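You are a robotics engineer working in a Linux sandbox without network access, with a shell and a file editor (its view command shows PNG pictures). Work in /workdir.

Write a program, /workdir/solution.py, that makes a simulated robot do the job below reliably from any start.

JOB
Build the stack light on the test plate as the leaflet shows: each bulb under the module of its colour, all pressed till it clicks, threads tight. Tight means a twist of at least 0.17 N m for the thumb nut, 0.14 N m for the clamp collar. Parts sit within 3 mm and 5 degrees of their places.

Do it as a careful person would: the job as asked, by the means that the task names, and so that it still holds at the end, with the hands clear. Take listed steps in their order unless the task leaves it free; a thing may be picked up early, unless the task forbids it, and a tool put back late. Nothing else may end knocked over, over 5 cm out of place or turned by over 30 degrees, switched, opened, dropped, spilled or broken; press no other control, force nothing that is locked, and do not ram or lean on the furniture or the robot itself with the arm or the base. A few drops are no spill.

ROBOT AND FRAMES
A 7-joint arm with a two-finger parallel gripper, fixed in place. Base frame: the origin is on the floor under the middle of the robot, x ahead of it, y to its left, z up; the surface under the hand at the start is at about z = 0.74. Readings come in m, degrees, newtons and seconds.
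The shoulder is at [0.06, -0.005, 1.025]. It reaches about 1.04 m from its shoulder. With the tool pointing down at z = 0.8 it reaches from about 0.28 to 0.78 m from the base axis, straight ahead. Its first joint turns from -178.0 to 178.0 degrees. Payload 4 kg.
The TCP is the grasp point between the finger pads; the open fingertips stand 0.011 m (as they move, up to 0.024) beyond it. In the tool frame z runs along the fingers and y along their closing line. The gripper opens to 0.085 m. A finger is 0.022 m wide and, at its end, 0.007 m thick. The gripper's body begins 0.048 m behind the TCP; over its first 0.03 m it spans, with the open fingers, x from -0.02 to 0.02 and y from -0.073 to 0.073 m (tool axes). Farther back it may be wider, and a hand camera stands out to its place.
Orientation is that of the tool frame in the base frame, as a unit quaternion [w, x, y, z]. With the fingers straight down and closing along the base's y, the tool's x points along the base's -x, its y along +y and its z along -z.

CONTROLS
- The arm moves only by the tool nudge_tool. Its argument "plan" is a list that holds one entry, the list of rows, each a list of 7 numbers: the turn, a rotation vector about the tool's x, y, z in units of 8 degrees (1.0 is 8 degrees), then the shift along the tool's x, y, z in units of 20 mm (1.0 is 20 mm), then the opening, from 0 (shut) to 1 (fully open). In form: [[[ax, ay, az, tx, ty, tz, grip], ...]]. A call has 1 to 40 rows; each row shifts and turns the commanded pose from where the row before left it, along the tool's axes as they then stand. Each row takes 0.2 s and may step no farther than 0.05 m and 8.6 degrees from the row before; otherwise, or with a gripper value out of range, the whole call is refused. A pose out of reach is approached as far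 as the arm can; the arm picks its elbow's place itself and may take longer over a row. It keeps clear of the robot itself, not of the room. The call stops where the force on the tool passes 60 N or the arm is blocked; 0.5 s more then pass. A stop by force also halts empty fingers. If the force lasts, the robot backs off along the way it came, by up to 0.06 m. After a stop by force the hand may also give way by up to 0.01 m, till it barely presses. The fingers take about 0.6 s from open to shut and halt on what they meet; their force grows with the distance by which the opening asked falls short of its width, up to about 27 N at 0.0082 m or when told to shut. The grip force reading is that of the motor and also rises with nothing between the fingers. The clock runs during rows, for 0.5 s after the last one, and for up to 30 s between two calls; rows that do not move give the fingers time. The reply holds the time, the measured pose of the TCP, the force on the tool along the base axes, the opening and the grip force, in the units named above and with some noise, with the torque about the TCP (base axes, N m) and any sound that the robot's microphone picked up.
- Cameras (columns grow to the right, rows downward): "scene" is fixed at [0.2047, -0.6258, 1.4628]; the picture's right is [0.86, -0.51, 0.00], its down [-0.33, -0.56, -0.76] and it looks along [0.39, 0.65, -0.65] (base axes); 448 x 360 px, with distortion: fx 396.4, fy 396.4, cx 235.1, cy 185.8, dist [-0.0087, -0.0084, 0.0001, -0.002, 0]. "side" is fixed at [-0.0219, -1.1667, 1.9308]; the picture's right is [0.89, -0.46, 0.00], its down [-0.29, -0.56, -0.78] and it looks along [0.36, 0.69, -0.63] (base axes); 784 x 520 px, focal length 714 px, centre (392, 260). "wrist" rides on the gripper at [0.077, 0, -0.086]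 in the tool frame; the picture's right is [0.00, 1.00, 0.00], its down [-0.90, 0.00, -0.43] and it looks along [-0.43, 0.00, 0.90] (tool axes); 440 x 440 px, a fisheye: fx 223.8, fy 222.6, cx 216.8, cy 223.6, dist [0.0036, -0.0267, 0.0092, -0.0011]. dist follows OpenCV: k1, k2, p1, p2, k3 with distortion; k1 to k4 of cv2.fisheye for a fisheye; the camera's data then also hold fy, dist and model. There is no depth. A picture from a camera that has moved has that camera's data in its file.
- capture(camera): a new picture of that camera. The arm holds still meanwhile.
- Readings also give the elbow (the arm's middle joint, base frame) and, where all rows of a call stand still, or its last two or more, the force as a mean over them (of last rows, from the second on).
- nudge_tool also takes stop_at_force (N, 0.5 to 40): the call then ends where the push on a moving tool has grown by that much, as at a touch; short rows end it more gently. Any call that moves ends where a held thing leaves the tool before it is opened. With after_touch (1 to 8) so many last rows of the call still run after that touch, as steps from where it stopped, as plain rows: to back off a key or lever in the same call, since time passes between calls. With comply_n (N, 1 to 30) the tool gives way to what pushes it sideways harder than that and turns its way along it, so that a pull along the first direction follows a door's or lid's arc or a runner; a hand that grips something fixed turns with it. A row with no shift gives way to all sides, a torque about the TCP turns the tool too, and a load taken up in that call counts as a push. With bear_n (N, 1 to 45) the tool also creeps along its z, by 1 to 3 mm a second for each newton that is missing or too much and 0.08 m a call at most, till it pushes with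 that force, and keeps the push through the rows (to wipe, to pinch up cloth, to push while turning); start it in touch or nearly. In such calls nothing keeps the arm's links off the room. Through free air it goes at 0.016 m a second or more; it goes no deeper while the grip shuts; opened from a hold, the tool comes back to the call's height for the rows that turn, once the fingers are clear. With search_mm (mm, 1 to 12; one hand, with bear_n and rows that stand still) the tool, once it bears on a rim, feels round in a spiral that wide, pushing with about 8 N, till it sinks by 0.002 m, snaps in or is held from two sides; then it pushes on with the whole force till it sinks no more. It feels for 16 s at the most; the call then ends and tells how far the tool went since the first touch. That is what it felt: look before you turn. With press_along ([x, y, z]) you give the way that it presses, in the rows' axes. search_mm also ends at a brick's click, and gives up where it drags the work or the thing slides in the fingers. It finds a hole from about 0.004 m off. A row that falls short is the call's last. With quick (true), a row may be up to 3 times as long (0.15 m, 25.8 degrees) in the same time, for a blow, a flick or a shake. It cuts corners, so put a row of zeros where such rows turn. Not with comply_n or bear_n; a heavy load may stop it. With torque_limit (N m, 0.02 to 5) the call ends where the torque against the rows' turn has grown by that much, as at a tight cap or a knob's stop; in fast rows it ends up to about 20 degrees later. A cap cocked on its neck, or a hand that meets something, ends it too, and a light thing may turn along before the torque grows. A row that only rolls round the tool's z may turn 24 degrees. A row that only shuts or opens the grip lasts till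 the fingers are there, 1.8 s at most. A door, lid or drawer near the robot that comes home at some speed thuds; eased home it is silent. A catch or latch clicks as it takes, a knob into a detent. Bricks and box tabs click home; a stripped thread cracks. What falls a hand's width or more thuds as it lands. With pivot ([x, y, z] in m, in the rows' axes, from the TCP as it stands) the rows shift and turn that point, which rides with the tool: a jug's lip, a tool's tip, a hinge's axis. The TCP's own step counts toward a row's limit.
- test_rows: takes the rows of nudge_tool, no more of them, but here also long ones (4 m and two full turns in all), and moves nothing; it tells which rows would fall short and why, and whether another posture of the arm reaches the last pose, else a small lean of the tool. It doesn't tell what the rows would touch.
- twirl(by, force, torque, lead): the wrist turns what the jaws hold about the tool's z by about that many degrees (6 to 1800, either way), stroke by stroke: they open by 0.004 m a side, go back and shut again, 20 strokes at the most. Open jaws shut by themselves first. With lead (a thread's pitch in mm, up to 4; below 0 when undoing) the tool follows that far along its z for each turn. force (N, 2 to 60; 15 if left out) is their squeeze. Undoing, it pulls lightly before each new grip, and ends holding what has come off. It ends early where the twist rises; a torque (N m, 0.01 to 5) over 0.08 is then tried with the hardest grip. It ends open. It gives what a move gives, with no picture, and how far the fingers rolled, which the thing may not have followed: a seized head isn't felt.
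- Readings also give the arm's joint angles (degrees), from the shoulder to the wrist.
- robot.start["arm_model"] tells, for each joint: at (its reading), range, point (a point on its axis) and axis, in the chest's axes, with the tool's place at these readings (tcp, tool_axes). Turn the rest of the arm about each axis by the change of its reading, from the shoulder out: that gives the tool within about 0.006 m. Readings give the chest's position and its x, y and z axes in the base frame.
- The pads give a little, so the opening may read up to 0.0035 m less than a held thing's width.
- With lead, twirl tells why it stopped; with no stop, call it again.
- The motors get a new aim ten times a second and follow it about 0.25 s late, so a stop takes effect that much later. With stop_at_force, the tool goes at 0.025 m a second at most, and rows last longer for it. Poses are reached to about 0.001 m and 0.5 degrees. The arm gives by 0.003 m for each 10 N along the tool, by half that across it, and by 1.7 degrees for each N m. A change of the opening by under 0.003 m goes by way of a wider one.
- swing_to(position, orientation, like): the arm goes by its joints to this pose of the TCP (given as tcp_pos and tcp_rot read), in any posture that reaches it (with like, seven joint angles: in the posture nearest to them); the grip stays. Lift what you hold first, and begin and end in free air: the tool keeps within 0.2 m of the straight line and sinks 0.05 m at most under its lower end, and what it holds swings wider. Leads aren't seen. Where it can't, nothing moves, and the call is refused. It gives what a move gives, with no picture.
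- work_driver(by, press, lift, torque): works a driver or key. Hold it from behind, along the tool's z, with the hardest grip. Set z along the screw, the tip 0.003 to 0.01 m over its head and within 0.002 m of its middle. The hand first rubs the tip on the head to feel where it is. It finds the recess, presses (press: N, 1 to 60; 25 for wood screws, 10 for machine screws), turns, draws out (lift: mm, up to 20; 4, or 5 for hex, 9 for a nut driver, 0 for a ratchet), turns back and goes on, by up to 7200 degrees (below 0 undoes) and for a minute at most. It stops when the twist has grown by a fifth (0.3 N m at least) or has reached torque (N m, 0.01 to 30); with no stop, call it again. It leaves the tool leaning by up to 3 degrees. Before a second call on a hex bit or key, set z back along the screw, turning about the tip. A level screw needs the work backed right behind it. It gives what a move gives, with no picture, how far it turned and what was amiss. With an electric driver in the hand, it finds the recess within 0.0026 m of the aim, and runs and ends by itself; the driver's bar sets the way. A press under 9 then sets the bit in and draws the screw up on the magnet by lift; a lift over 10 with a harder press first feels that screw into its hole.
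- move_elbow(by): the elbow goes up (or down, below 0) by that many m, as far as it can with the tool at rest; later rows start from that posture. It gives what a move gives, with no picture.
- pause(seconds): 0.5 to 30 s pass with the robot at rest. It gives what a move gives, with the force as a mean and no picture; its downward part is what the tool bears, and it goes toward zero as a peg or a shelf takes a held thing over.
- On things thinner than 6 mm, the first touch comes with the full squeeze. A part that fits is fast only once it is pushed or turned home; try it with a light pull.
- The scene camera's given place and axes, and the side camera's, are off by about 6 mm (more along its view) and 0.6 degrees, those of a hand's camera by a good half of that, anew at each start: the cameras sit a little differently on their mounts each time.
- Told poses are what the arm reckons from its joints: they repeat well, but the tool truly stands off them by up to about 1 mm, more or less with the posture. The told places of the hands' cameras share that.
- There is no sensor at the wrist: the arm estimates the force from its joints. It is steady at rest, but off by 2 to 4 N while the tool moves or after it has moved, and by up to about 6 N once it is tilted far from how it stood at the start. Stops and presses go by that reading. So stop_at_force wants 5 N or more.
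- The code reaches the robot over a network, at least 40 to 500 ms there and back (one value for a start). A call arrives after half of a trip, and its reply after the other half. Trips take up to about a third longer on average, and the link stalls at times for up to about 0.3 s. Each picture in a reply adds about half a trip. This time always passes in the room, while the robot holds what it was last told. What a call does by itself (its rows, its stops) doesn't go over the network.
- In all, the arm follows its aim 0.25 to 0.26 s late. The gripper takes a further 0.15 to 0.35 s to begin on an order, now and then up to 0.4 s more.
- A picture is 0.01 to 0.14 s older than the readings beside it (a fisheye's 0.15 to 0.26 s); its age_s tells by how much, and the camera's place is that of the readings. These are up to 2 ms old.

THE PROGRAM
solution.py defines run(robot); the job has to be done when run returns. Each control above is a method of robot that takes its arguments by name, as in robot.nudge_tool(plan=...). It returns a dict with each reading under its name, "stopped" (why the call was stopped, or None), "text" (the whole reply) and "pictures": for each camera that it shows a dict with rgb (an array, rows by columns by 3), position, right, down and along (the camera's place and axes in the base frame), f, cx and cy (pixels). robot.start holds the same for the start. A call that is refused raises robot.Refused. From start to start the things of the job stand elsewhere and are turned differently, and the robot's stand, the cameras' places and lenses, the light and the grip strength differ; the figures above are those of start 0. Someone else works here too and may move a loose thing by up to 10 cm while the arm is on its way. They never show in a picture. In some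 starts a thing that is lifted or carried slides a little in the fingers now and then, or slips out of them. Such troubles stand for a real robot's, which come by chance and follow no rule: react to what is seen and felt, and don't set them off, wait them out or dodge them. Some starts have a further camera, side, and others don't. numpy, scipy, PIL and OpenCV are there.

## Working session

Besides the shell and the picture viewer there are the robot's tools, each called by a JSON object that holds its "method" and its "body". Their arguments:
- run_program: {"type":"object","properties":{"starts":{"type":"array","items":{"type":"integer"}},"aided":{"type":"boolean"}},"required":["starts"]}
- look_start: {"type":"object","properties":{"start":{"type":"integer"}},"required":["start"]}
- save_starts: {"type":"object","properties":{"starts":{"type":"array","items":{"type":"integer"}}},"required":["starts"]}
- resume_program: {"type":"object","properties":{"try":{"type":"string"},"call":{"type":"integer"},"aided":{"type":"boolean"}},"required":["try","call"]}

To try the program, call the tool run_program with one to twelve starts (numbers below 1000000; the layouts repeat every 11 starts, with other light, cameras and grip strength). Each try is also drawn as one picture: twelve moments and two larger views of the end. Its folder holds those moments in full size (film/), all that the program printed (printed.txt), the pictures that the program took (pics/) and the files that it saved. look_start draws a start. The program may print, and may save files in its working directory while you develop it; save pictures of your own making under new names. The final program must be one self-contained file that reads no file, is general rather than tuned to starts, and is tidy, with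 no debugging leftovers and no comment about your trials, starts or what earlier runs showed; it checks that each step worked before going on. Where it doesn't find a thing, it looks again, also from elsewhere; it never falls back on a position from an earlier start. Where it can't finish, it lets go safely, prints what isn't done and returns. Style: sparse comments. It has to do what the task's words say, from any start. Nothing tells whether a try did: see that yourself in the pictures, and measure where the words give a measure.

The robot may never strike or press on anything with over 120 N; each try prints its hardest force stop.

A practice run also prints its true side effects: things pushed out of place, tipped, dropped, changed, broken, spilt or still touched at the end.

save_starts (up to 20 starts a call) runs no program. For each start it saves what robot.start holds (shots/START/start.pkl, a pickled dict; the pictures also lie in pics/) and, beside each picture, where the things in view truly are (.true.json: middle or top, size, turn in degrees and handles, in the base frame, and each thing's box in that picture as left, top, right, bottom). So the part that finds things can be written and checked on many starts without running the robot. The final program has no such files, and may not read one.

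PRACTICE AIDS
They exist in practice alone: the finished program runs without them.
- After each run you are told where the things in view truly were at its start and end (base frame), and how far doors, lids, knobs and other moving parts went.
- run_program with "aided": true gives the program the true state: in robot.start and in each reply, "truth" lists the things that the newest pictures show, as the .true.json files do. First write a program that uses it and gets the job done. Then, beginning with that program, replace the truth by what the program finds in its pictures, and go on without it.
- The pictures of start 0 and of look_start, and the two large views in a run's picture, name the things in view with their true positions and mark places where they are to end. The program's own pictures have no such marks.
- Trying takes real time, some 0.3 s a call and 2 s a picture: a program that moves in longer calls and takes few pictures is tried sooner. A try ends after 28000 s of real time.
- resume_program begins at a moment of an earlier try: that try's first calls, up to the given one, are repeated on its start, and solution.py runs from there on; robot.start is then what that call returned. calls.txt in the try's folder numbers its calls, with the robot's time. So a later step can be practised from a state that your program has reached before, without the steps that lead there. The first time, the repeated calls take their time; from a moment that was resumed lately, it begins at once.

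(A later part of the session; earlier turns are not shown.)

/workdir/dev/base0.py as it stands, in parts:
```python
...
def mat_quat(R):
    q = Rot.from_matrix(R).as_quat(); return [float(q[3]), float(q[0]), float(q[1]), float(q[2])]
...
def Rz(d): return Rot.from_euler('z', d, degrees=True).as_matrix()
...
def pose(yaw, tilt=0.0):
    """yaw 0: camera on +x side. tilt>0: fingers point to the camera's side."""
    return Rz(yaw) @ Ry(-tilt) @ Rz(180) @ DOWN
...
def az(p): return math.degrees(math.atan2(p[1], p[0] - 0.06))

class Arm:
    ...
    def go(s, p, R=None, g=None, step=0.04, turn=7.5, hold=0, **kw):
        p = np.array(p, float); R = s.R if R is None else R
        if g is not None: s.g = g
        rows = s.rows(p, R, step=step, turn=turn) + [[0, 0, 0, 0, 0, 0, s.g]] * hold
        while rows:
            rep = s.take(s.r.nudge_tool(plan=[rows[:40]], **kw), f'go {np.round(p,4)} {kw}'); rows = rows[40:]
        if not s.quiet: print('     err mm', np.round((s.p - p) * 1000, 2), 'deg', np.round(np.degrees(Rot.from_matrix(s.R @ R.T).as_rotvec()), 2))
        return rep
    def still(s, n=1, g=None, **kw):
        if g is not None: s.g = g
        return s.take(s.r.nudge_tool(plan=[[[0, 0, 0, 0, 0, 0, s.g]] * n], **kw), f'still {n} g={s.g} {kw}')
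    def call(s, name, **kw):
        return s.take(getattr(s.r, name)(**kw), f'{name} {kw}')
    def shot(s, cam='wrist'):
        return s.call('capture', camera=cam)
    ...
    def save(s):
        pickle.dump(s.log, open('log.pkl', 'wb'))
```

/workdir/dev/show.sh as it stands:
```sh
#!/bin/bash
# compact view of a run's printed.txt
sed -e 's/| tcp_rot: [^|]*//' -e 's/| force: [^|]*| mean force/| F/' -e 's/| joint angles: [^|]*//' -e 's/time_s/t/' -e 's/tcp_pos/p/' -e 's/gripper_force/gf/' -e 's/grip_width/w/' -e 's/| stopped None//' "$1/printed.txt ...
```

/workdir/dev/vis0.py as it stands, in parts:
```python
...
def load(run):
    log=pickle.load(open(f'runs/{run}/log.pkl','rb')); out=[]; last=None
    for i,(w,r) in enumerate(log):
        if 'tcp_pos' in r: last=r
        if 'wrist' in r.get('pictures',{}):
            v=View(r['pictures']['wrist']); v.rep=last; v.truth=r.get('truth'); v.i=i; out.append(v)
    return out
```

```bash
cd /workdir; dev/show.sh runs/005_start0 | grep -v "^     err" | sed -e 's/| moment: [^|]*//' -e 's/| stopped in row.*//' -e 's/stopped stopped in row \([0-9]*\): the force.*/STOP \1/' | cut -c1-230 | awk '/^-- /{printf "\n%s",$0; next} {printf " %s",$0}' | grep -E "still|twirl|stop_at|TRUTH|BOTTOM" | cut -c1-330
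```

```text
-- 2 go [ 0.598  -0.28    0.9004] {} | real 3       t: 603.8 | p: [0.5958, -0.2796, 0.9001] | force: [0.1, 0.3, 0.0] | w: 0.0437 | gf: 0.0  TRUTH {'name': 'tower pole', 'centre': [0.598, -0.28, 0.781], 'size': [0.018, 0.018, 0.074], 'yaw': -90.0, 'tilt': 0, 'foot_top_z': [0.744, 0.818]}
-- 7 still 1 g=0 {} | real 10       t: 610.0 | p: [0.5971, -0.2786, 0.8083] | F: [0.14, 0.15, -1.02] | w: 0.0181 | gf: 26.8 
-- 8 still 2 g=0 {} | real 10       t: 611.0 | p: [0.5971, -0.2786, 0.8083] | F: [0.12, 0.18, -1.0] | w: 0.0181 | gf: 26.5 
-- 18 go [0.5575 0.0708 0.8105] {'stop_at_force': 6} | real 25 | STOP 15      t: 624.7 | p: [0.5569, 0.0715, 0.8187] | force: [-0.6, -0.1, -1.0] | w: 0.0181 | gf: 27.2 | heard: snap  BOTTOM 14.2
-- 20 still 4 g=0 {'bear_n': 8} | real 28       t: 626.4 | p: [0.557, 0.0714, 0.8187] | F: [-4.43, -0.27, 7.51] | w: 0.0181 | gf: 26.8  BOTTOM 8 14.2
-- 21 still 4 g=0 {'bear_n': 15} | real 30       t: 627.9 | p: [0.5571, 0.0714, 0.8183] | F: [-6.38, -0.66, 13.44] | w: 0.0181 | gf: 26.4  BOTTOM 15 13.8
-- 22 still 4 g=0 {'bear_n': 25} | real 32       t: 629.4 | p: [0.5591, 0.0714, 0.8097] | F: [-4.45, -0.14, 14.98] | w: 0.0181 | gf: 26.5  BOTTOM 25 5.2
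-- 24 still 1 g=0.4 {} | real 35       t: 631.4 | p: [0.5591, 0.0714, 0.8097] | F: [-0.75, -0.48, -0.79] | w: 0.0337 | gf: 0.0 
-- 25 still 2 g=0.4 {} | real 36       t: 632.5 | p: [0.5591, 0.0714, 0.8097] | F: [-0.56, -0.37, -0.83] | w: 0.0337 | gf: 0.1 
-- 26 go [0.5591 0.0714 0.8697] {} | real 37       t: 633.9 | p: [0.5572, 0.071, 0.8594] | F: [-0.08, -1.15, -0.34] | w: 0.0337 | gf: 0.1  TRUTH [('tower foot', [0.558, 0.071, 0.764], 90.0, 0), ('thumb nut', [0.558, 0.016, 0.761], 134.0, 0), ('thumb nut', [0.558, 0.124, 0.761], -2.0, 0), ('tower pole', [0.558, 0.071, 0.791], -90
-- 29 go [ 0.361 -0.119  0.9  ] {} | real 40       t: 637.4 | p: [0.3603, -0.118, 0.8999] | force: [0.2, -1.2, -0.5] | w: 0.0636 | gf: 0.0  TRUTH {'name': 'clamp collar', 'centre': [0.361, -0.119, 0.747], 'size': [0.038, 0.038, 0.015], 'yaw': -130.0, 'tilt': 0, 'foot_top_z': [0.74, 0.755]}
-- 34 still 1 g=0 {} | real 46       t: 642.8 | p: [0.3605, -0.118, 0.7666] | F: [-0.05, 0.65, -0.71] | w: 0.0374 | gf: 26.7 
-- 35 still 2 g=0 {} | real 47       t: 643.9 | p: [0.3606, -0.118, 0.7666] | F: [-0.03, 0.61, -0.92] | w: 0.0374 | gf: 26.8 
-- 43 go [0.5575 0.0708 0.7889] {'stop_at_force': 6} | real 60 | STOP 14      t: 654.1 | p: [0.5582, 0.0709, 0.8288] | force: [0.1, -0.8, 0.3] | w: 0.0366 | gf: 25.5  BOTTOM 62.9
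-- 45 twirl {'by': 1800, 'lead': 1.5, 'torque': 0.2} | real 128       t: 719.2 | p: [0.5581, 0.0714, 0.828] | F: [0.05, -0.77, -1.54] | w: 0.0555 | gf: 0.1 | fingers rolled: 920.0 | strokes: 6 BOTTOM 62.1
-- 47 twirl {'by': 1800, 'lead': 1.5, 'torque': 0.2} | real 214       t: 780.1 | p: [0.5574, 0.0716, 0.8271] | F: [1.01, -0.71, -0.82] | w: 0.0562 | gf: 0.2 | fingers rolled: 710.0 | strokes: 5 BOTTOM 61.2
-- 49 twirl {'by': 1800, 'lead': 1.5, 'torque': 0.2} | real 285 | stopped the grip shut on nothing      t: 827.0 | p: [0.5584, 0.0717, 0.8244] | F: [0.14, -0.51, -0.32] | w: 0.0178 | gf: 26.9 | fingers rolled: 360.0 | strokes: 3 | stopped: the grip shut on nothing BOTTOM 58.5
-- 51 twirl {'by': 1800, 'lead': 1.5, 'torque': 0.2} | real 366       t: 888.7 | p: [0.5579, 0.0715, 0.8243] | F: [-0.33, 0.18, -1.7] | w: 0.0266 | gf: 0.0 | fingers rolled: 440.0 | strokes: 7 BOTTOM 58.4
-- 53 still 1 g=0.6352941176470588 {} | real 369       t: 890.5 | p: [0.5579, 0.0715, 0.8243] | F: [-0.32, -0.12, -1.72] | w: 0.0536 | gf: 0.0 
-- 54 still 2 g=0.6352941176470588 {} | real 370       t: 891.5 | p: [0.5579, 0.0715, 0.8243] | F: [-0.27, 0.0, -1.68] | w: 0.0536 | gf: 0.0 
-- 55 go [0.5579 0.0715 0.9043] {} | real 371       t: 893.0 | p: [0.5582, 0.0711, 0.904] | F: [-0.76, -0.05, -0.89] | w: 0.0536 | gf: 0.0  TRUTH [('tower foot', [0.558, 0.071, 0.764], 90.0, 0), ('thumb nut', [0.558, 0.016, 0.761], 134.0, 0), ('thumb nut', [0.558, 0.124, 0.761], -2.0, 0), ('tower pole', [0.558, 0.071, 0.791], -9
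-- 57 go [0.41  0.116 0.904] {} | real 375       t: 896.5 | p: [0.4103, 0.1162, 0.9036] | force: [-0.3, -0.9, -0.9] | w: 0.0755 | gf: 0.0  TRUTH {'name': 'terminal housing', 'centre': [0.41, 0.116, 0.761], 'size': [0.05, 0.05, 0.042], 'yaw': -143.0, 'tilt': 0, 'foot_top_z': [0.74, 0.782]}
-- 63 still 1 g=0 {} | real 383       t: 903.7 | p: [0.4098, 0.1169, 0.7751] | F: [-0.22, 0.03, -0.61] | w: 0.0496 | gf: 26.5 
-- 64 still 2 g=0 {} | real 385       t: 904.8 | p: [0.4098, 0.1169, 0.7751] | F: [-0.21, 0.07, -0.72] | w: 0.0496 | gf: 26.3 
-- 73 go [0.5575 0.0708 0.843 ] {'stop_at_force': 6} | real 405 | STOP 10      t: 916.6 | p: [0.5585, 0.0714, 0.849] | force: [2.2, 1.8, -2.5] | w: 0.0496 | gf: 26.6 | heard: snap  BOTTOM 74.0
-- 75 still 4 g=0 {'bear_n': 8} | real 410       t: 918.3 | p: [0.5586, 0.0714, 0.849] | F: [-0.38, 1.39, 7.02] | w: 0.0496 | gf: 26.5  BOTTOM 8 74.0
-- 76 still 4 g=0 {'bear_n': 14} | real 412       t: 919.8 | p: [0.5587, 0.0714, 0.8489] | F: [-1.98, 1.09, 12.36] | w: 0.0496 | gf: 26.6  BOTTOM 14 73.9
-- 77 still 4 g=0 {'bear_n': 20} | real 416       t: 921.2 | p: [0.5589, 0.0714, 0.8486] | F: [-3.59, 0.29, 18.24] | w: 0.0496 | gf: 26.6  BOTTOM 20 73.6
-- 78 still 4 g=0 {'bear_n': 26} | real 419       t: 922.7 | p: [0.5586, 0.0715, 0.8485] | F: [-5.78, -0.39, 24.28] | w: 0.0496 | gf: 26.7  BOTTOM 26 73.5
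-- 79 still 4 g=0 {'bear_n': 32} | real 422       t: 924.2 | p: [0.5588, 0.0715, 0.848] | F: [-7.75, -0.66, 30.34] | w: 0.0496 | gf: 26.8  BOTTOM 32 73.0
-- 80 still 4 g=0 {'bear_n': 40} | real 426       t: 925.6 | p: [0.5592, 0.0713, 0.8472] | F: [-10.09, -0.91, 37.82] | w: 0.0496 | gf: 26.5  BOTTOM 40 72.2
-- 82 still 1 g=0.7764705882352941 {} | real 432       t: 928.0 | p: [0.5588, 0.0711, 0.8472] | F: [-0.43, -0.04, -1.66] | w: 0.0655 | gf: 0.1 
-- 83 still 2 g=0.7764705882352941 {} | real 433       t: 929.1 | p: [0.5589, 0.0712, 0.8473] | F: [-0.34, -0.2, -2.02] | w: 0.0655 | gf: 0.1 
-- 84 go [0.5589 0.0712 0.9073] {} | real 434       t: 930.6 | p: [0.5581, 0.0709, 0.8845] | F: [0.0, -0.58, -1.0] | w: 0.0655 | gf: 0.1  TRUTH [('tower foot', [0.558, 0.071, 0.764], 90.0, 0), ('thumb nut', [0.558, 0.016, 0.761], 134.0, 0), ('thumb nut', [0.558, 0.124, 0.761], -2.0, 0), ('tower pole', [0.558, 0.071, 0.791], -90.
-- 87 go [0.486 0.068 0.93 ] {} | real 437       t: 933.0 | p: [0.4856, 0.0688, 0.9295] | force: [0.2, -0.5, -1.6] | w: 0.0396 | gf: 0.0  TRUTH {'name': 'led bulb', 'centre': [0.486, 0.068, 0.755], 'size': [0.015, 0.015, 0.03], 'yaw': 5.0, 'tilt': 0, 'foot_top_z': [0.74, 0.77]}
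-- 92 still 1 g=0 {} | real 444       t: 938.4 | p: [0.486, 0.0691, 0.7799] | F: [-0.64, -0.42, -1.0] | w: 0.0148 | gf: 27.0 
-- 93 still 2 g=0 {} | real 445       t: 939.4 | p: [0.486, 0.0691, 0.7799] | F: [-0.53, -0.5, -0.8] | w: 0.0148 | gf: 27.4 
-- 101 go [0.5575 0.0708 0.8806] {'stop_at_force': 6} | real 460 | STOP 8      t: 947.9 | p: [0.5579, 0.0712, 0.887] | force: [0.6, -0.3, -1.2] | w: 0.0148 | gf: 26.8 | heard: snap  BOTTOM 107.4
-- 103 still 4 g=0 {'bear_n': 6} | real 464       t: 949.6 | p: [0.5581, 0.0712, 0.887] | F: [-1.12, -0.17, 5.57] | w: 0.0148 | gf: 26.8  BOTTOM 6 107.4
-- 104 still 4 g=0 {'bear_n': 10} | real 467       t: 951.1 | p: [0.5583, 0.0713, 0.887] | F: [-1.57, 0.36, 8.78] | w: 0.0148 | gf: 26.9  BOTTOM 10 107.4
-- 105 still 4 g=0 {'bear_n': 14} | real 469       t: 952.6 | p: [0.5584, 0.0714, 0.887] | F: [-3.4, 0.07, 12.95] | w: 0.0148 | gf: 26.4  BOTTOM 14 107.4
-- 106 still 4 g=0 {'bear_n': 20} | real 472       t: 954.1 | p: [0.5591, 0.0714, 0.8838] | F: [-3.64, -0.4, 16.4] | w: 0.0148 | gf: 27.0  BOTTOM 20 104.2
-- 107 still 4 g=0 {'bear_n': 26} | real 474       t: 955.5 | p: [0.5598, 0.0715, 0.8827] | F: [-5.57, -1.41, 23.51] | w: 0.0148 | gf: 26.9  BOTTOM 26 103.1
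-- 109 still 1 g=0.36470588235294116 {} | real 478       t: 957.6 | p: [0.56, 0.0716, 0.8815] | F: [-0.75, -0.3, -1.29] | w: 0.0307 | gf: 0.1 
-- 110 still 2 g=0.36470588235294116 {} | real 479       t: 958.7 | p: [0.5604, 0.0718, 0.8821] | F: [-0.29, -0.09, -1.6] | w: 0.0307 | gf: 0.0 
-- 111 go [0.5604 0.0718 0.9421] {} | real 480       t: 960.1 | p: [0.5588, 0.0713, 0.9264] | F: [-0.21, -0.31, -0.47] | w: 0.0307 | gf: 0.1  TRUTH [('tower foot', [0.558, 0.071, 0.764], 90.0, 0), ('thumb nut', [0.558, 0.016, 0.761], 134.0, 0), ('thumb nut', [0.558, 0.124, 0.761], -2.0, 0), ('tower pole', [0.558, 0.071, 0.791], 
-- 114 go [0.521  0.225  0.9501] {} | real 484       t: 963.6 | p: [0.5206, 0.2253, 0.9494] | force: [0.5, -0.7, -1.1] | w: 0.0755 | gf: 0.1  TRUTH {'name': 'light module', 'centre': [0.521, 0.225, 0.761], 'size': [0.05, 0.05, 0.042], 'yaw': -83.0, 'tilt': 0, 'foot_top_z': [0.74, 0.782]}
-- 119 still 1 g=0 {} | real 492       t: 969.4 | p: [0.5207, 0.2267, 0.7753] | F: [-0.64, -1.22, 0.21] | w: 0.0496 | gf: 26.5 
-- 120 still 2 g=0 {} | real 494       t: 970.5 | p: [0.5207, 0.2268, 0.7753] | F: [-0.74, -1.36, 1.16] | w: 0.0496 | gf: 26.7 
-- 129 go [0.5575 0.0708 0.878 ] {'stop_at_force': 6} | real 516 | STOP 15      t: 982.0 | p: [0.5578, 0.072, 0.8855] | force: [0.2, 0.6, -3.2] | w: 0.0496 | gf: 26.9 | heard: snap  BOTTOM 110.5
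-- 131 still 4 g=0 {'bear_n': 8} | real 522       t: 983.7 | p: [0.5581, 0.0718, 0.8854] | F: [-2.31, 1.59, 7.28] | w: 0.0496 | gf: 26.8  BOTTOM 8 110.4
-- 132 still 4 g=0 {'bear_n': 14} | real 524       t: 985.1 | p: [0.5582, 0.0717, 0.8853] | F: [-4.35, 1.59, 12.77] | w: 0.0496 | gf: 26.8  BOTTOM 14 110.3
-- 133 still 4 g=0 {'bear_n': 20} | real 528       t: 986.6 | p: [0.559, 0.0714, 0.8818] | F: [-4.4, 1.71, 15.57] | w: 0.0492 | gf: 26.8  BOTTOM 20 106.8
-- 134 still 4 g=0 {'bear_n': 26} | real 533       t: 988.1 | p: [0.5598, 0.0715, 0.8701] | F: [-1.78, 2.21, 14.85] | w: 0.0492 | gf: 26.5  BOTTOM 26 95.1
-- 135 still 4 g=0 {'bear_n': 32} | real 536       t: 989.6 | p: [0.5601, 0.0715, 0.8696] | F: [-5.29, 1.24, 27.88] | w: 0.0492 | gf: 25.6  BOTTOM 32 94.6
-- 136 still 4 g=0 {'bear_n': 40} | real 540       t: 991.1 | p: [0.5605, 0.0716, 0.8689] | F: [-8.69, 0.79, 37.9] | w: 0.0492 | gf: 25.9  BOTTOM 40 93.9
-- 138 still 1 g=0.7764705882352941 {} | real 547       t: 994.0 | p: [0.5603, 0.0711, 0.8707] | F: [0.16, 0.7, -0.69] | w: 0.0662 | gf: 0.1 | heard: pop
-- 139 still 2 g=0.7764705882352941 {} | real 548       t: 995.0 | p: [0.5603, 0.0712, 0.8707] | F: [0.25, 0.61, -0.71] | w: 0.0662 | gf: 0.1 
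-- 140 go [0.5603 0.0712 0.9307] {} | real 549       t: 996.5 | p: [0.5585, 0.0709, 0.9049] | F: [-0.5, 0.01, -1.01] | w: 0.0662 | gf: 0.0  TRUTH [('tower foot', [0.558, 0.071, 0.764], 90.0, 0), ('thumb nut', [0.558, 0.016, 0.761], 134.0, 0), ('thumb nut', [0.558, 0.124, 0.761], -2.0, 0), ('tower pole', [0.558, 0.071, 0.791], -9
```

```bash
cd /workdir; cat > dev/e5.py <<'EOF'
TZ = 0.74
def tip(w): return 0.0105 + math.sqrt(0.05715**2 - (0.0376 - (0.085 - w) / 2)**2) - 0.043
SPEC = {'tower foot': (0.028, 0.011), 'thumb nut': (0.024, 0.004), 'tower pole': (0.018, 0.044), 'clamp collar': (0.038, 0.003),
        'terminal housing': (0.05, 0.014), 'light module': (0.05, 0.014), 'led bulb': (0.015, 0.015), 'buzzer': (0.05, 0.008), 'top cap': (0.05, 0.003)}
def cam_pose(c, yaw, tilt):
    R = pose(yaw, tilt); return np.array(c) - R @ [0.0768, 0, -0.0866], R
def run(robot):
    a = Arm(robot); a.quiet = True
    a.call('swing_to', position=[0.45, 0.0, 1.08], orientation=mat_quat(pose(0, 15)), like=[0, 15, 0, 85, 0, 65, 0])
    a.still(1); T = a.shot()['truth']
    def known():
        return [r['truth'] for w, r in a.log if r.get('pictures')]
    pole = [t for tt in known() for t in tt if t['name'] == 'tower pole'][0]
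    C = np.array(pole['centre'][:2]) + [-0.04, 0.35]
    def survey():
        for dx, dy in [(-0.13, -0.27), (0.10, -0.27), (0.10, 0), (0.10, 0.27), (-0.13, 0.27), (-0.13, 0)]:
            c = [C[0] + dx, C[1] + dy, TZ + 0.29]
            a.go(*cam_pose(c, az(c) * 0.5, 20 if dx > 0 else 10), step=0.048, hold=1); a.shot()
    survey()
    a.call('move_elbow', by=0.3)
    for yaw in (0, -75, -150, 75, 150):
        a.go([*(C + (Rz(yaw) @ [-0.03, 0, 0])[:2]), TZ + 0.10], pose(az(C) + yaw), step=0.048, turn=8.3, hold=2); a.shot()
    things = {}
    for tt in known():
        for t in tt: things[(t['name'], tuple(t['centre']))] = t
    things = list(things.values())
    rng = np.random.default_rng(int(abs(robot.start['tcp_pos'][0]) * 1e4))
    done = 0; names = set()
    for i in rng.permutation(len(things)):
        t = things[i]; xy = np.array(t['centre'][:2])
        if t['tilt'] or np.hypot(xy[0] - 0.06, xy[1]) > 0.69 or xy[0] > C[0] + 0.14 or t['name'] in names: continue
        dia, zt = SPEC[t['name']]
        obs = [(np.array(o['centre'][:2]), o['size'][0] / 2) for o in things if o is not t]
        obs += [(C + [dx, dy], 0.012) for dx in (-.035, 0, .035) for dy in np.linspace(-.075, .075, 8)]
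        if t['name'] != 'tower pole': obs += [(np.array(pole['centre'][:2]) + [0, dy], 0.018) for dy in np.linspace(-.01, .22, 12)]
        def room(yaw):
            y = (Rz(yaw) @ [0, 1, 0])[:2]
            return min(np.linalg.norm(xy + y * s * (dia / 2 + 0.022) - o) - r for s in (1, -1) for o, r in obs)
        yaw = max(az(xy) + np.arange(-90, 91, 15), key=lambda y: min(room(y), 0.04) - abs(y) * 1e-5)
        if room(yaw) < 0.022: continue
        names.add(t['name']); R = pose(yaw)
        def now():
            c = [o for o in a.shot()['truth'] if o['name'] == t['name']]
            return min(c, key=lambda o: np.linalg.norm(np.array(o['centre']) - a.p)) if c else None
        def rel(tag):
            o = now()
            print(t['name'], tag, 't=%.0f' % a.log[-2][1]['time_s'], 'w=%.4f' % a.width, a.log[-2][1]['stopped'], a.log[-2][1].get('heard'), o and (np.round((np.array(o['centre']) - a.p) @ a.R * 1000, 1), o['tilt'], o['yaw']), len(a.log) - 1)
            return o
        z = TZ + zt + tip(dia)
        a.go([a.p[0], a.p[1], max(a.p[2], 0.87)], step=0.048, g=min(1, (dia + 0.02) / 0.085))
        a.go([*xy, 0.87], R, step=0.048, turn=8.3)
        a.go([*xy, z + t['size'][2] - zt + 0.012], R, hold=1); o = rel('look')
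        if o is None or np.linalg.norm(np.array(o['centre'][:2]) - xy) > 0.002:
            t['centre'] = o['centre'] if o else t['centre']; print('MOVED'); continue
        a.go([*xy, z], R, hold=1); o = rel('down')
        if o is None or np.linalg.norm(np.array(o['centre'][:2]) - xy) > 0.002:
            t['centre'] = o['centre'] if o else t['centre']; print('MOVED'); continue
        a.still(1, g=0); rel('shut')
        lost = False
        for tag, p in (('lift', [*xy, 0.89]), ('carry', [*C, 0.95]), ('back', [*xy, 0.89])):
            a.go(p, R, hold=1); o = rel(tag)
            if a.width < dia - 0.006 or a.log[-2][1]['stopped']: lost = True; break
        if lost:
            print('LOST', a.log[-2][1]['text']); a.call('pause', seconds=1.5); rel('lost'); a.g = 1; survey(); break
        a.go([*xy, z + 0.012], R); a.go([*xy, z - 0.003], R, step=0.005, stop_at_force=5)
        a.still(1, g=min(1, (dia + 0.02) / 0.085))
        done += 1
        if done >= 6: break
    a.go([a.p[0], a.p[1], 0.9])
    print('real', time.time() - a.t0)
    a.save()
EOF
cat dev/base0.py dev/e5.py > solution.py
cat > dev/hand.py <<'EOF'
import pickle, numpy as np, cv2
from scipy.spatial.transform import Rotation as Rot
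out=[]
for s in (7,10,8):
    d=pickle.load(open(f'shots/{s}/start.pkl','rb')); p=d['pictures']['side']
    q=d['tcp_rot'];R=Rot.from_quat([q[1],q[2],q[3],q[0]]).as_matrix()
    xs=np.arange(-0.12,0.14,0.0005); zs=np.arange(-0.33,0.05,0.0005)
    X,Z=np.meshgrid(xs,zs); P=np.stack([X,X*0,Z],-1)@R.T+d['tcp_pos']
    c=(P-p['position'])@np.array([p['right'],p['down'],p['along']]).T
    u=(c[...,0]/c[...,2]*p['f']+p['cx']).astype(np.float32); v=(c[...,1]/c[...,2]*p['f']+p['cy']).astype(np.float32)
    im=cv2.remap(p['rgb'][:,:,::-1],u,v,cv2.INTER_CUBIC); im=((im/255.)**0.6*255).astype(np.uint8)
    for x in np.arange(-0.1,0.14,0.02):
        for z in np.arange(-0.32,0.05,0.02):
            cv2.circle(im,(int((x+.12)/.0005),int((z+.33)/.0005)),2,(0,0,255) if abs(x)<1e-6 or abs(z*10-round(z*10))<1e-6 else (0,255,255),-1)
    out.append(im)
cv2.imwrite('v/a.png',np.hstack(out))
EOF
python3 dev/hand.py
```

```text
(no output)
```

View /workdir/v/a.png

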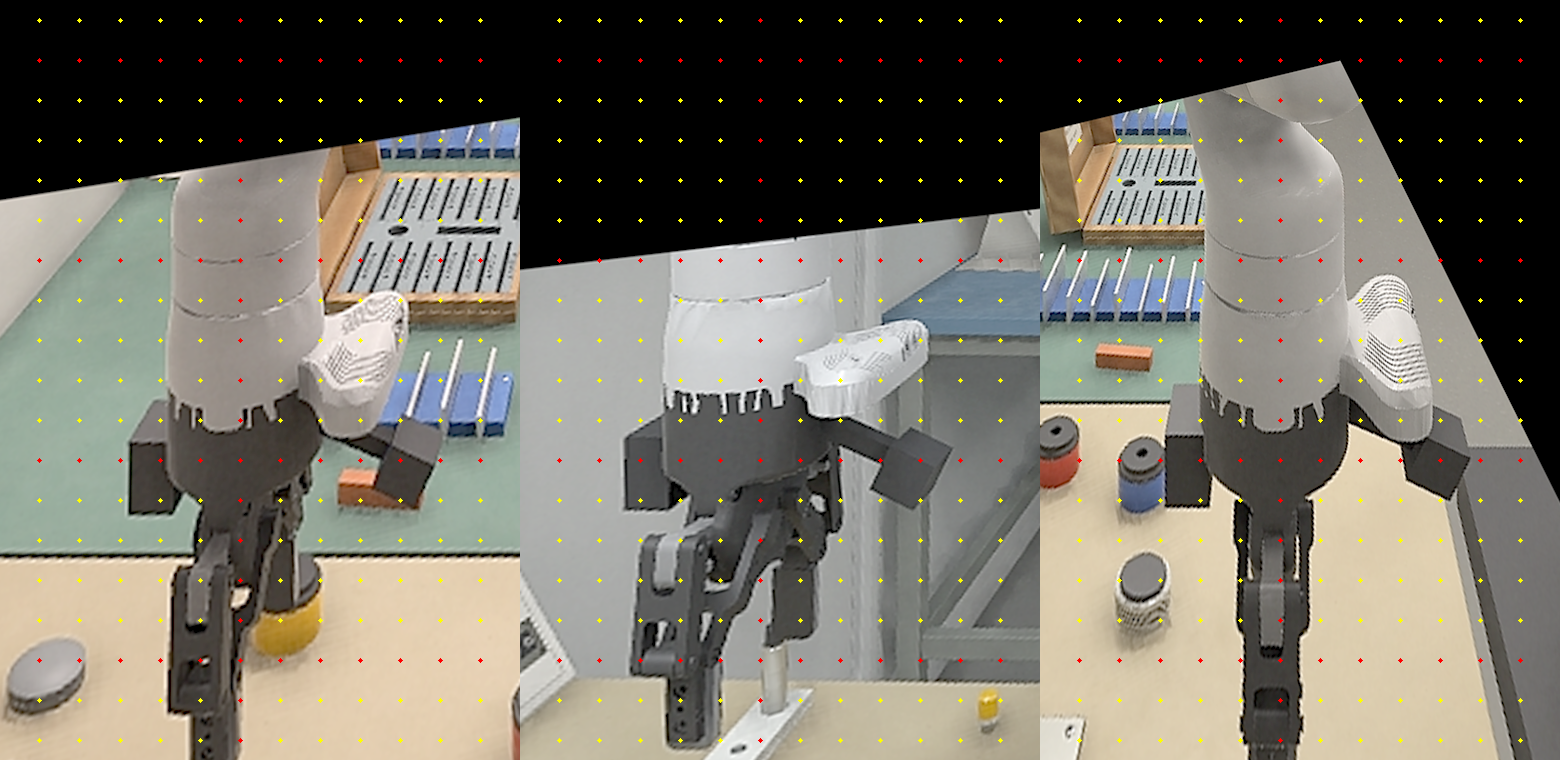

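{"method": "run_program", "body": {"starts": [1,2,3,4], "aided": true}}

```text
start 1: the program ran to its end; ended at 188 s after 129 calls; force stops 0; side effects: none; picture: runs/006_start1/film.png
truly, at the start (base frame, m): tower foot middle [0.684, -0.121, 0.756], turned 98.0 degrees; thumb nut middle [0.55, -0.019, 0.747], turned 63.0 degrees; thumb nut middle [0.44, 0.07, 0.747], turned -96.0 degrees; tower pole middle [0.598, -0.23, 0.781], turned -90.0 degrees; clamp collar middle [0.525, -0.206, 0.747], turned -8.0 degrees; terminal housing middle [0.525, 0.38, 0.761], turned 84.0 degrees; led bulb middle [0.668, -0.011, 0.747], turned 90.0 degrees; light module middle [0.423, 0.407, 0.761], turned -61.0 degrees; led bulb middle [0.371, -0.138, 0.755], turned -142.0 degrees; light module middle [0.684, 0.235, 0.761], turned -118.0 degrees; led bulb middle [0.671, 0.009, 0.755], turned -144.0 degrees; light module middle [0.442, -0.023, 0.761], turned 138.0 degrees; led bulb middle [0.75, 0.07, 0.755], turned 56.0 degrees; light module middle [0.454, 0.221, 0.761], turned 100.0 degrees; buzzer middle [0.766, 0.321, 0.756], turned 24.0 degrees; top cap middle [0.666, 0.142, 0.749], turned -178.0 degrees
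truly, at the end (base frame, m): tower foot middle [0.684, -0.121, 0.756], turned 98.0 degrees; thumb nut middle [0.55, -0.019, 0.747], turned 62.0 degrees; thumb nut middle [0.44, 0.07, 0.747], turned -96.0 degrees; tower pole middle [0.598, -0.23, 0.781], turned -90.0 degrees; clamp collar middle [0.525, -0.206, 0.747], turned -8.0 degrees; terminal housing middle [0.524, 0.379, 0.761], turned 84.0 degrees; led bulb middle [0.668, -0.011, 0.747], turned 90.0 degrees; light module middle [0.423, 0.407, 0.761], turned -61.0 degrees; led bulb middle [0.371, -0.138, 0.755], turned -142.0 degrees; light module middle [0.684, 0.235, 0.761], turned -119.0 degrees; led bulb middle [0.671, 0.01, 0.755], turned -143.0 degrees; light module middle [0.442, -0.023, 0.761], turned 138.0 degrees; led bulb middle [0.75, 0.07, 0.755], turned 56.0 degrees; light module middle [0.454, 0.221, 0.761], turned 100.0 degrees; buzzer middle [0.766, 0.321, 0.756], turned 24.0 degrees; top cap middle [0.665, 0.142, 0.749], turned -178.0 degrees
3 None None (array([ 1.3, -1.7, 43. ]), 0, -8.0) 47
clamp collar down t=78 w=0.0583 None None (array([ 0.2,  0.6, 18.7]), 0, -8.0) 49
clamp collar shut t=81 w=0.0367 None None (array([ 0.2, -0.4, 17.6]), 0, -9.0) 51
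clamp collar lift t=83 w=0.0367 None None (array([ 0.2,  0.1, 18.5]), 0, -8.0) 53
clamp collar carry t=86 w=0.0367 None None (array([ 0.2,  0.4, 18.3]), 0, -8.0) 55
clamp collar back t=90 w=0.0367 None None (array([-0.1, -0. , 17.5]), 0, -8.0) 57
light module look t=102 w=0.0701 None None (array([-0.4, -0.2, 56.2]), 0, -118.0) 64
light module down t=104 w=0.0701 None None (array([-0.7,  0.5, 13. ]), 0, -118.0) 66
light module shut t=106 w=0.0496 None None (array([-0. , -0.4, 13.2]), 0, -119.0) 68
light module lift t=109 w=0.0496 None None (array([-0.3, -0.2, 13.1]), 0, -119.0) 70
light module carry t=112 w=0.0496 None None (array([ 0.1,  0.6, 13.8]), 1, -119.0) 72
light module back t=114 w=0.0496 None None (array([ 0.1,  0.8, 13.2]), 0, -118.0) 74
top cap look t=124 w=0.0708 None None (array([-0.3, -0.2, 40.5]), 0, -178.0) 81
top cap down t=126 w=0.0708 None None (array([-0.4,  0.2, 15.1]), 0, -178.0) 83
top cap shut t=129 w=0.0499 None None (array([-0.5,  0.3, 15.5]), 1, -178.0) 85
top cap lift t=131 w=0.0499 None None (array([-0.2,  0.6, 15.8]), 0, -178.0) 87
top cap carry t=133 w=0.0499 None None (array([-0.7,  0.3, 15.3]), 0, -178.0) 89
top cap back t=136 w=0.0499 None None (array([ 0.2,  0.2, 14.7]), 1, -178.0) 91
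terminal housing look t=146 w=0.0708 None None (array([ 0.3,  1. , 54.1]), 0, 84.0) 98
terminal housing down t=148 w=0.0708 None None (array([ 0.1, -0.6, 13.7]), 0, 84.0) 100
terminal housing shut t=150 w=0.0499 None None (array([ 0. ,  0.7, 14.4]), 0, 84.0) 102
terminal housing lift t=152 w=0.0499 None None (array([-0.6,  0.3, 14.1]), 0, 84.0) 104
terminal housing carry t=155 w=0.0499 None None (array([-0.4,  0.6, 14.6]), 1, 84.0) 106
terminal housing back t=158 w=0.0499 None None (array([-0.7,  1.1, 14. ]), 0, 84.0) 108
led bulb look t=170 w=0.0348 None None (array([ 0.1,  1.4, 52.6]), 0, -144.0) 115
led bulb down t=172 w=0.0348 None None (array([ 0.2, -0.6, 24.4]), 0, -144.0) 117
led bulb shut t=174 w=0.0149 None None (array([ 0.2, -0.7, 24.8]), 0, -143.0) 119
led bulb lift t=176 w=0.0149 None None (array([ 0.5, -0.7, 24.8]), 0, -143.0) 121
led bulb carry t=178 w=0.0149 None None (array([-0.1, -0.4, 24.9]), 0, -143.0) 123
led bulb back t=181 w=0.0149 None None (array([-0.1, -0.6, 24.7]), 0, -143.0) 125
real 194.88834810256958

start 2: the program ran to its end; ended at 135 s after 112 calls; force stops 0; side effects: none; picture: runs/006_start2/film.png
truly, at the start (base frame, m): tower foot middle [0.772, 0.048, 0.756], turned -99.0 degrees; thumb nut middle [0.521, 0.001, 0.747], turned -80.0 degrees; thumb nut middle [0.767, -0.077, 0.747], turned 138.0 degrees; tower pole middle [0.698, -0.28, 0.781], turned -90.0 degrees; clamp collar middle [0.74, -0.186, 0.747], turned 91.0 degrees; terminal housing middle [0.722, 0.283, 0.761], turned 55.0 degrees; led bulb middle [0.536, -0.118, 0.755], turned -124.0 degrees; light module middle [0.71, 0.191, 0.761], turned -3.0 degrees; led bulb middle [0.61, -0.167, 0.755], turned 131.0 degrees; light module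 middle [0.708, 0.398, 0.761], turned 86.0 degrees; led bulb middle [0.605, -0.038, 0.755], turned 79.0 degrees; light module middle [0.802, 0.257, 0.761], turned -90.0 degrees; led bulb middle [0.856, -0.141, 0.755], turned -11.0 degrees; light module middle [0.543, 0.312, 0.761], turned 41.0 degrees; buzzer middle [0.624, 0.261, 0.756], turned -89.0 degrees; top cap middle [0.496, 0.097, 0.749], turned 5.0 degrees
truly, at the end (base frame, m): tower foot middle [0.772, 0.048, 0.756], turned -99.0 degrees; thumb nut middle [0.521, 0.001, 0.747], turned -79.0 degrees; thumb nut middle [0.767, -0.077, 0.747], turned 138.0 degrees; tower pole middle [0.698, -0.28, 0.781], turned -90.0 degrees; clamp collar middle [0.74, -0.186, 0.747], turned 91.0 degrees; terminal housing middle [0.722, 0.283, 0.761], turned 55.0 degrees; led bulb middle [0.536, -0.118, 0.755], turned -124.0 degrees; light module middle [0.711, 0.191, 0.761], turned -3.0 degrees; led bulb middle [0.609, -0.167, 0.755], turned 131.0 degrees; light module middle [0.708, 0.398, 0.761], turned 86.0 degrees; led bulb middle [0.605, -0.038, 0.755], turned 79.0 degrees; light module middle [0.802, 0.257, 0.761], turned -90.0 degrees; led bulb middle [0.856, -0.141, 0.755], turned -11.0 degrees; light module middle [0.543, 0.312, 0.761], turned 41.0 degrees; buzzer middle [0.624, 0.26, 0.756], turned -89.0 degrees; top cap middle [0.497, 0.096, 0.749], turned 5.0 degrees
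h: 0.085 | gripper_force: 0.1 | joint angles: [-4.5, 20.0, -41.1, 94.3, 13.8, 70.8, 140.7]
buzzer look t=48 w=0.0706 None None (array([ 0.6, -0.1, 48.8]), 0, -89.0) 30
buzzer down t=49 w=0.0698 None None (array([-0.1,  0.4, 12.8]), 0, -89.0) 32
buzzer shut t=51 w=0.0495 None None (array([ 0.1,  0.4, 12.9]), 0, -89.0) 34
buzzer lift t=52 w=0.0495 None None (array([ 0.4,  0.9, 12.5]), 0, -89.0) 36
buzzer carry t=55 w=0.0495 None None (array([-0.1,  0.3, 12.5]), 0, -89.0) 38
buzzer back t=57 w=0.0495 None None (array([ 0.3,  1.6, 13. ]), 0, -89.0) 40
led bulb look t=66 w=0.0351 None None (array([-0.2, -1.7, 53.3]), 0, 131.0) 47
led bulb down t=67 w=0.0351 None None (array([-0.1,  0.3, 24.1]), 0, 131.0) 49
led bulb shut t=68 w=0.0148 None None (array([ 0. ,  0.3, 24. ]), 0, 131.0) 51
led bulb lift t=70 w=0.0148 None None (array([-0. ,  0.9, 23.6]), 0, 131.0) 53
led bulb carry t=72 w=0.0148 None None (array([-0.3,  0.7, 24.3]), 0, 131.0) 55
led bulb back t=75 w=0.0148 None None (array([ 0.3, -0.1, 23.5]), 0, 131.0) 57
light module look t=84 w=0.0706 None None (array([ 0.1,  0.4, 54.3]), 0, -3.0) 64
light module down t=85 w=0.0706 None None (array([ 0.2, -0.1, 14. ]), 0, -3.0) 66
light module shut t=87 w=0.0495 None None (array([ 0.2, -0.1, 14. ]), 0, -3.0) 68
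light module lift t=89 w=0.0495 None None (array([ 0.4,  0.1, 14.4]), 0, -3.0) 70
light module carry t=91 w=0.0495 None None (array([ 1.1, -0. , 13.6]), 0, -3.0) 72
light module back t=92 w=0.0495 None None (array([-0.3,  0.1, 14.4]), 0, -3.0) 74
thumb nut look t=103 w=0.0441 None None (array([-0. , -0.6, 42.6]), 0, -80.0) 81
thumb nut down t=104 w=0.0441 None None (array([ 0. , -0.3, 21.3]), 0, -80.0) 83
thumb nut shut t=106 w=0.0238 None None (array([ 0. ,  0.6, 21.3]), 0, -80.0) 85
thumb nut lift t=108 w=0.0238 None None (array([ 0.2,  0.2, 21.5]), 0, -80.0) 87
thumb nut carry t=110 w=0.0238 None None (array([ 0.2,  0.2, 21.9]), 1, -80.0) 89
thumb nut back t=112 w=0.0238 None None (array([-0. ,  0.2, 21.6]), 0, -80.0) 91
top cap look t=121 w=0.0706 None None (array([ 0.2,  0.1, 42.1]), 0, 5.0) 98
top cap down t=122 w=0.0706 None None (array([-0.2,  0.2, 14.5]), 0, 5.0) 100
top cap shut t=124 w=0.0495 None None (array([ 0.4,  1.1, 14.8]), 0, 6.0) 102
top cap lift t=126 w=0.0495 None None (array([ 0.9,  0.5, 14.7]), 0, 5.0) 104
top cap carry t=128 w=0.0495 None None (array([ 0.3,  1. , 14.4]), 0, 5.0) 106
top cap back t=130 w=0.0495 None None (array([ 1. ,  0.8, 14.3]), 0, 5.0) 108
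real 148.9269027709961

start 3: the program ran to its end; ended at 220 s after 133 calls; force stops 0; side effects: none; picture: runs/006_start3/film.png
truly, at the start (base frame, m): tower foot middle [0.718, -0.112, 0.756], turned -99.0 degrees; thumb nut middle [0.576, -0.208, 0.747], turned -77.0 degrees; thumb nut middle [0.758, -0.294, 0.747], turned -91.0 degrees; tower pole middle [0.648, -0.43, 0.781], turned -90.0 degrees; clamp collar middle [0.548, -0.383, 0.747], turned -13.0 degrees; terminal housing middle [0.478, -0.05, 0.761], turned -141.0 degrees; led bulb middle [0.595, -0.395, 0.755], turned 8.0 degrees; light module middle [0.608, 0.251, 0.761], turned 170.0 degrees; led bulb middle [0.583, -0.258, 0.755], turned 33.0 degrees; light module middle [0.811, 0.137, 0.761], turned -18.0 degrees; led bulb middle [0.525, -0.133, 0.755], turned -63.0 degrees; light module middle [0.483, 0.212, 0.761], turned -50.0 degrees; led bulb middle [0.699, -0.223, 0.755], turned -33.0 degrees; light module middle [0.705, 0.064, 0.761], turned 178.0 degrees; buzzer middle [0.719, 0.152, 0.756], turned -110.0 degrees; top cap middle [0.551, 0.095, 0.749], turned -93.0 degrees
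truly, at the end (base frame, m): tower foot middle [0.718, -0.112, 0.756], turned -98.0 degrees; thumb nut middle [0.575, -0.208, 0.747], turned -77.0 degrees; thumb nut middle [0.758, -0.294, 0.747], turned -91.0 degrees; tower pole middle [0.648, -0.43, 0.781], turned -90.0 degrees; clamp collar middle [0.548, -0.383, 0.747], turned -12.0 degrees; terminal housing middle [0.436, -0.015, 0.761], turned -145.0 degrees; led bulb middle [0.596, -0.395, 0.755], turned 8.0 degrees; light module middle [0.608, 0.251, 0.761], turned 169.0 degrees; led bulb middle [0.583, -0.258, 0.755], turned 33.0 degrees; light module middle [0.811, 0.137, 0.761], turned -18.0 degrees; led bulb middle [0.525, -0.133, 0.755], turned -63.0 degrees; light module middle [0.483, 0.212, 0.761], turned -50.0 degrees; led bulb middle [0.699, -0.223, 0.755], turned -33.0 degrees; light module middle [0.705, 0.064, 0.761], turned 178.0 degrees; buzzer middle [0.72, 0.153, 0.756], turned -111.0 degrees; top cap middle [0.551, 0.095, 0.749], turned -93.0 degrees
50.8]), 0, 8.0) 47
led bulb down t=88 w=0.0348 None None (array([ 0.3,  0.2, 24.7]), 0, 8.0) 49
led bulb shut t=91 w=0.0148 None None (array([ 0.3, -0. , 25.3]), 0, 8.0) 51
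led bulb lift t=93 w=0.0148 None None (array([ 0.8, -0.6, 25.2]), 0, 8.0) 53
led bulb carry t=97 w=0.0148 None None (array([ 1.1,  0.3, 25.3]), 0, 8.0) 55
led bulb back t=101 w=0.0148 None None (array([ 1.2, -1. , 24.6]), 0, 8.0) 57
buzzer look t=114 w=0.0704 None None (array([ 0.1,  0.2, 49.3]), 0, -110.0) 64
buzzer down t=116 w=0.0704 None None (array([-0.1,  0.1, 11.9]), 0, -110.0) 66
buzzer shut t=119 w=0.0500 None None (array([ 0. , -0. , 12.7]), 0, -111.0) 68
buzzer lift t=121 w=0.0500 None None (array([ 0.1, -0.3, 13. ]), 0, -110.0) 70
buzzer carry t=125 w=0.0500 None None (array([ 0.4, -0.6, 12.2]), 0, -111.0) 72
buzzer back t=128 w=0.0500 None None (array([ 0.1,  0.2, 12.5]), 0, -111.0) 74
clamp collar look t=141 w=0.0585 None None (array([-0.3,  0.1, 43.6]), 0, -13.0) 81
clamp collar down t=143 w=0.0585 None None (array([ 0.3,  0.5, 19. ]), 0, -13.0) 83
clamp collar shut t=145 w=0.0372 None None (array([ 0.2,  0.4, 18.3]), 0, -13.0) 85
clamp collar lift t=148 w=0.0372 None None (array([ 0.2, -0.3, 18.6]), 0, -13.0) 87
clamp collar carry t=152 w=0.0372 None None (array([-0.4,  0.8, 18.9]), 0, -12.0) 89
clamp collar back t=155 w=0.0372 None None (array([ 0.6, -0.9, 18.6]), 1, -13.0) 91
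terminal housing look t=168 w=0.0704 None None (array([-46.5, -28.6,  54.8]), 0, -145.0) 98
MOVED
tower foot look t=174 w=0.0485 None None (array([ 0.5, -0.3, 52. ]), 0, -99.0) 102
tower foot down t=176 w=0.0485 None None (array([ 0.2,  0.3, 18.6]), 0, -99.0) 104
tower foot shut t=179 w=0.0272 None None (array([-1.1, -0.3, 19.6]), 0, -99.0) 106
tower foot lift t=182 w=0.0272 None None (array([-0.3, -0.3, 19.7]), 0, -99.0) 108
tower foot carry t=184 w=0.0272 None None (array([-0.1,  0.6, 19.6]), 1, -99.0) 110
tower foot back t=187 w=0.0272 None None (array([-0.3, -1. , 18.9]), 0, -99.0) 112
thumb nut look t=199 w=0.0440 None None (array([-0. ,  0.3, 42.5]), 0, -77.0) 119
thumb nut down t=201 w=0.0444 None None (array([-0.4,  0.5, 21. ]), 0, -77.0) 121
thumb nut shut t=204 w=0.0236 None None (array([-0.2,  0.4, 20.9]), 1, -77.0) 123
thumb nut lift t=206 w=0.0236 None None (array([-0.2, -0.5, 20.6]), 1, -77.0) 125
thumb nut carry t=209 w=0.0236 None None (array([-0.8,  0.6, 20.5]), 1, -77.0) 127
thumb nut back t=212 w=0.0236 None None (array([ 0.4, -0.7, 20.2]), 1, -77.0) 129
real 215.51177620887756

start 4: the program ran to its end; ended at 142 s after 119 calls; force stops 0; side effects: none; picture: runs/006_start4/film.png
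truly, at the start (base frame, m): tower foot middle [0.377, 0.05, 0.756], turned -96.0 degrees; thumb nut middle [0.601, 0.202, 0.747], turned 60.0 degrees; thumb nut middle [0.465, -0.079, 0.747], turned -1.0 degrees; tower pole middle [0.598, -0.33, 0.781], turned -90.0 degrees; clamp collar middle [0.454, -0.243, 0.747], turned 112.0 degrees; terminal housing middle [0.837, 0.315, 0.761], turned -147.0 degrees; led bulb middle [0.446, -0.337, 0.755], turned -173.0 degrees; light module middle [0.543, 0.295, 0.761], turned 59.0 degrees; led bulb middle [0.377, -0.13, 0.755], turned 12.0 degrees; light module middle [0.342, 0.235, 0.761], turned 174.0 degrees; led bulb middle [0.544, -0.262, 0.755], turned -45.0 degrees; light module middle [0.459, 0.17, 0.761], turned -126.0 degrees; led bulb middle [0.617, -0.377, 0.755], turned 107.0 degrees; light module middle [0.67, 0.212, 0.761], turned 44.0 degrees; buzzer middle [0.679, 0.042, 0.756], turned 176.0 degrees; top cap middle [0.748, 0.303, 0.749], turned -86.0 degrees
truly, at the end (base frame, m): tower foot middle [0.384, 0.05, 0.756], turned -86.0 degrees; thumb nut middle [0.601, 0.202, 0.747], turned 60.0 degrees; thumb nut middle [0.465, -0.079, 0.747], turned -1.0 degrees; tower pole middle [0.598, -0.329, 0.781], turned -90.0 degrees; clamp collar middle [0.453, -0.242, 0.747], turned 111.0 degrees; terminal housing middle [0.837, 0.315, 0.761], turned -147.0 degrees; led bulb middle [0.445, -0.336, 0.755], turned -173.0 degrees; light module middle [0.543, 0.295, 0.761], turned 59.0 degrees; led bulb middle [0.377, -0.13, 0.755], turned 12.0 degrees; light module middle [0.342, 0.235, 0.761], turned 174.0 degrees; led bulb middle [0.544, -0.262, 0.755], turned -45.0 degrees; light module middle [0.459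, 0.17, 0.761], turned -126.0 degrees; led bulb middle [0.617, -0.377, 0.755], turned 107.0 degrees; light module middle [0.67, 0.213, 0.761], turned 44.0 degrees; buzzer middle [0.679, 0.042, 0.756], turned 176.0 degrees; top cap middle [0.748, 0.303, 0.749], turned -86.0 degrees
rry t=54 w=0.0178 None None (array([-0.4, -0.2, 27.9]), 1, -90.0) 38
tower pole back t=57 w=0.0178 None None (array([-0.2, -0.9, 28.1]), 0, -90.0) 40
light module look t=66 w=0.0703 None None (array([-0.1,  0.3, 54. ]), 0, 44.0) 47
light module down t=68 w=0.0703 None None (array([-0. ,  0.5, 14.1]), 0, 44.0) 49
light module shut t=70 w=0.0493 None None (array([-0.1, -0.6, 14.6]), 0, 44.0) 51
light module lift t=71 w=0.0493 None None (array([-0. , -1.3, 14.1]), 0, 44.0) 53
light module carry t=73 w=0.0493 None None (array([ 0.2, -0.8, 14.7]), 0, 44.0) 55
light module back t=75 w=0.0493 None None (array([-0.2, -1.1, 14.5]), 0, 44.0) 57
led bulb look t=85 w=0.0353 None None (array([ 0.5,  0.2, 51.4]), 0, -173.0) 64
led bulb down t=86 w=0.0353 None None (array([ 0.1, -0.1, 24.4]), 0, -173.0) 66
led bulb shut t=87 w=0.0147 None None (array([ 0.1, -1.2, 24.6]), 1, -172.0) 68
led bulb lift t=88 w=0.0147 None None (array([ 0.1, -1.3, 24.5]), 1, -173.0) 70
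led bulb carry t=92 w=0.0147 None None (array([-0.3, -0.9, 24.2]), 1, -173.0) 72
led bulb back t=94 w=0.0147 None None (array([-0.3, -1.3, 24.7]), 0, -173.0) 74
clamp collar look t=102 w=0.0588 None None (array([ 0.2,  0.9, 41.7]), 0, 112.0) 81
clamp collar down t=103 w=0.0588 None None (array([-0.6,  0.5, 19. ]), 0, 112.0) 83
clamp collar shut t=105 w=0.0374 None None (array([-0.7, -0.7, 18.3]), 0, 111.0) 85
clamp collar lift t=106 w=0.0374 None None (array([-0.6, -0.6, 19.4]), 1, 111.0) 87
clamp collar carry t=109 w=0.0374 None None (array([-1.4, -0.8, 19.2]), 1, 111.0) 89
clamp collar back t=111 w=0.0374 None None (array([-1. , -1.1, 19.3]), 0, 111.0) 91
tower foot look t=120 w=0.0476 None None (array([-0.4,  0.4, 51.8]), 0, -96.0) 98
tower foot down t=121 w=0.0476 None None (array([-0.5,  0.2, 19.2]), 0, -96.0) 100
tower foot shut t=123 w=0.0280 None None (array([-0.7, -0.9, 19.4]), 0, -96.0) 102
tower foot lift t=124 w=0.0000 None None (array([  6.4,  -0.7, 134. ]), 0, -86.0) 104
LOST time_s: 124.4
tcp_pos: [0.3775, 0.0494, 0.89]
tcp_rot: [-0.002, 0.999, -0.052, 0.0]
force: [0.7, -0.2, 0.4]
moment: [0.16, 0.07, -0.27]
grip_width: 0.0
gripper_force: 22.6
joint angles: [13.5, 14.8, 6.1, 122.8, -2.6, 42.5, -11.7]
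elbow: [0.166, 0.0201, 1.431]
joints allow a turn about the tool's z of: [240.0, -270.0]
chest position: [0.0001, -0.0, 1.0247]
chest axes: [[1.0, 0.0, 0.0], [0.0, 1.0, 0.0], [0.0, 0.0, 1.0]]
tower foot lost t=127 w=0.0000 None None (array([  6.5,  -0.7, 133.8]), 0, -86.0) 106
real 160.88308572769165
```

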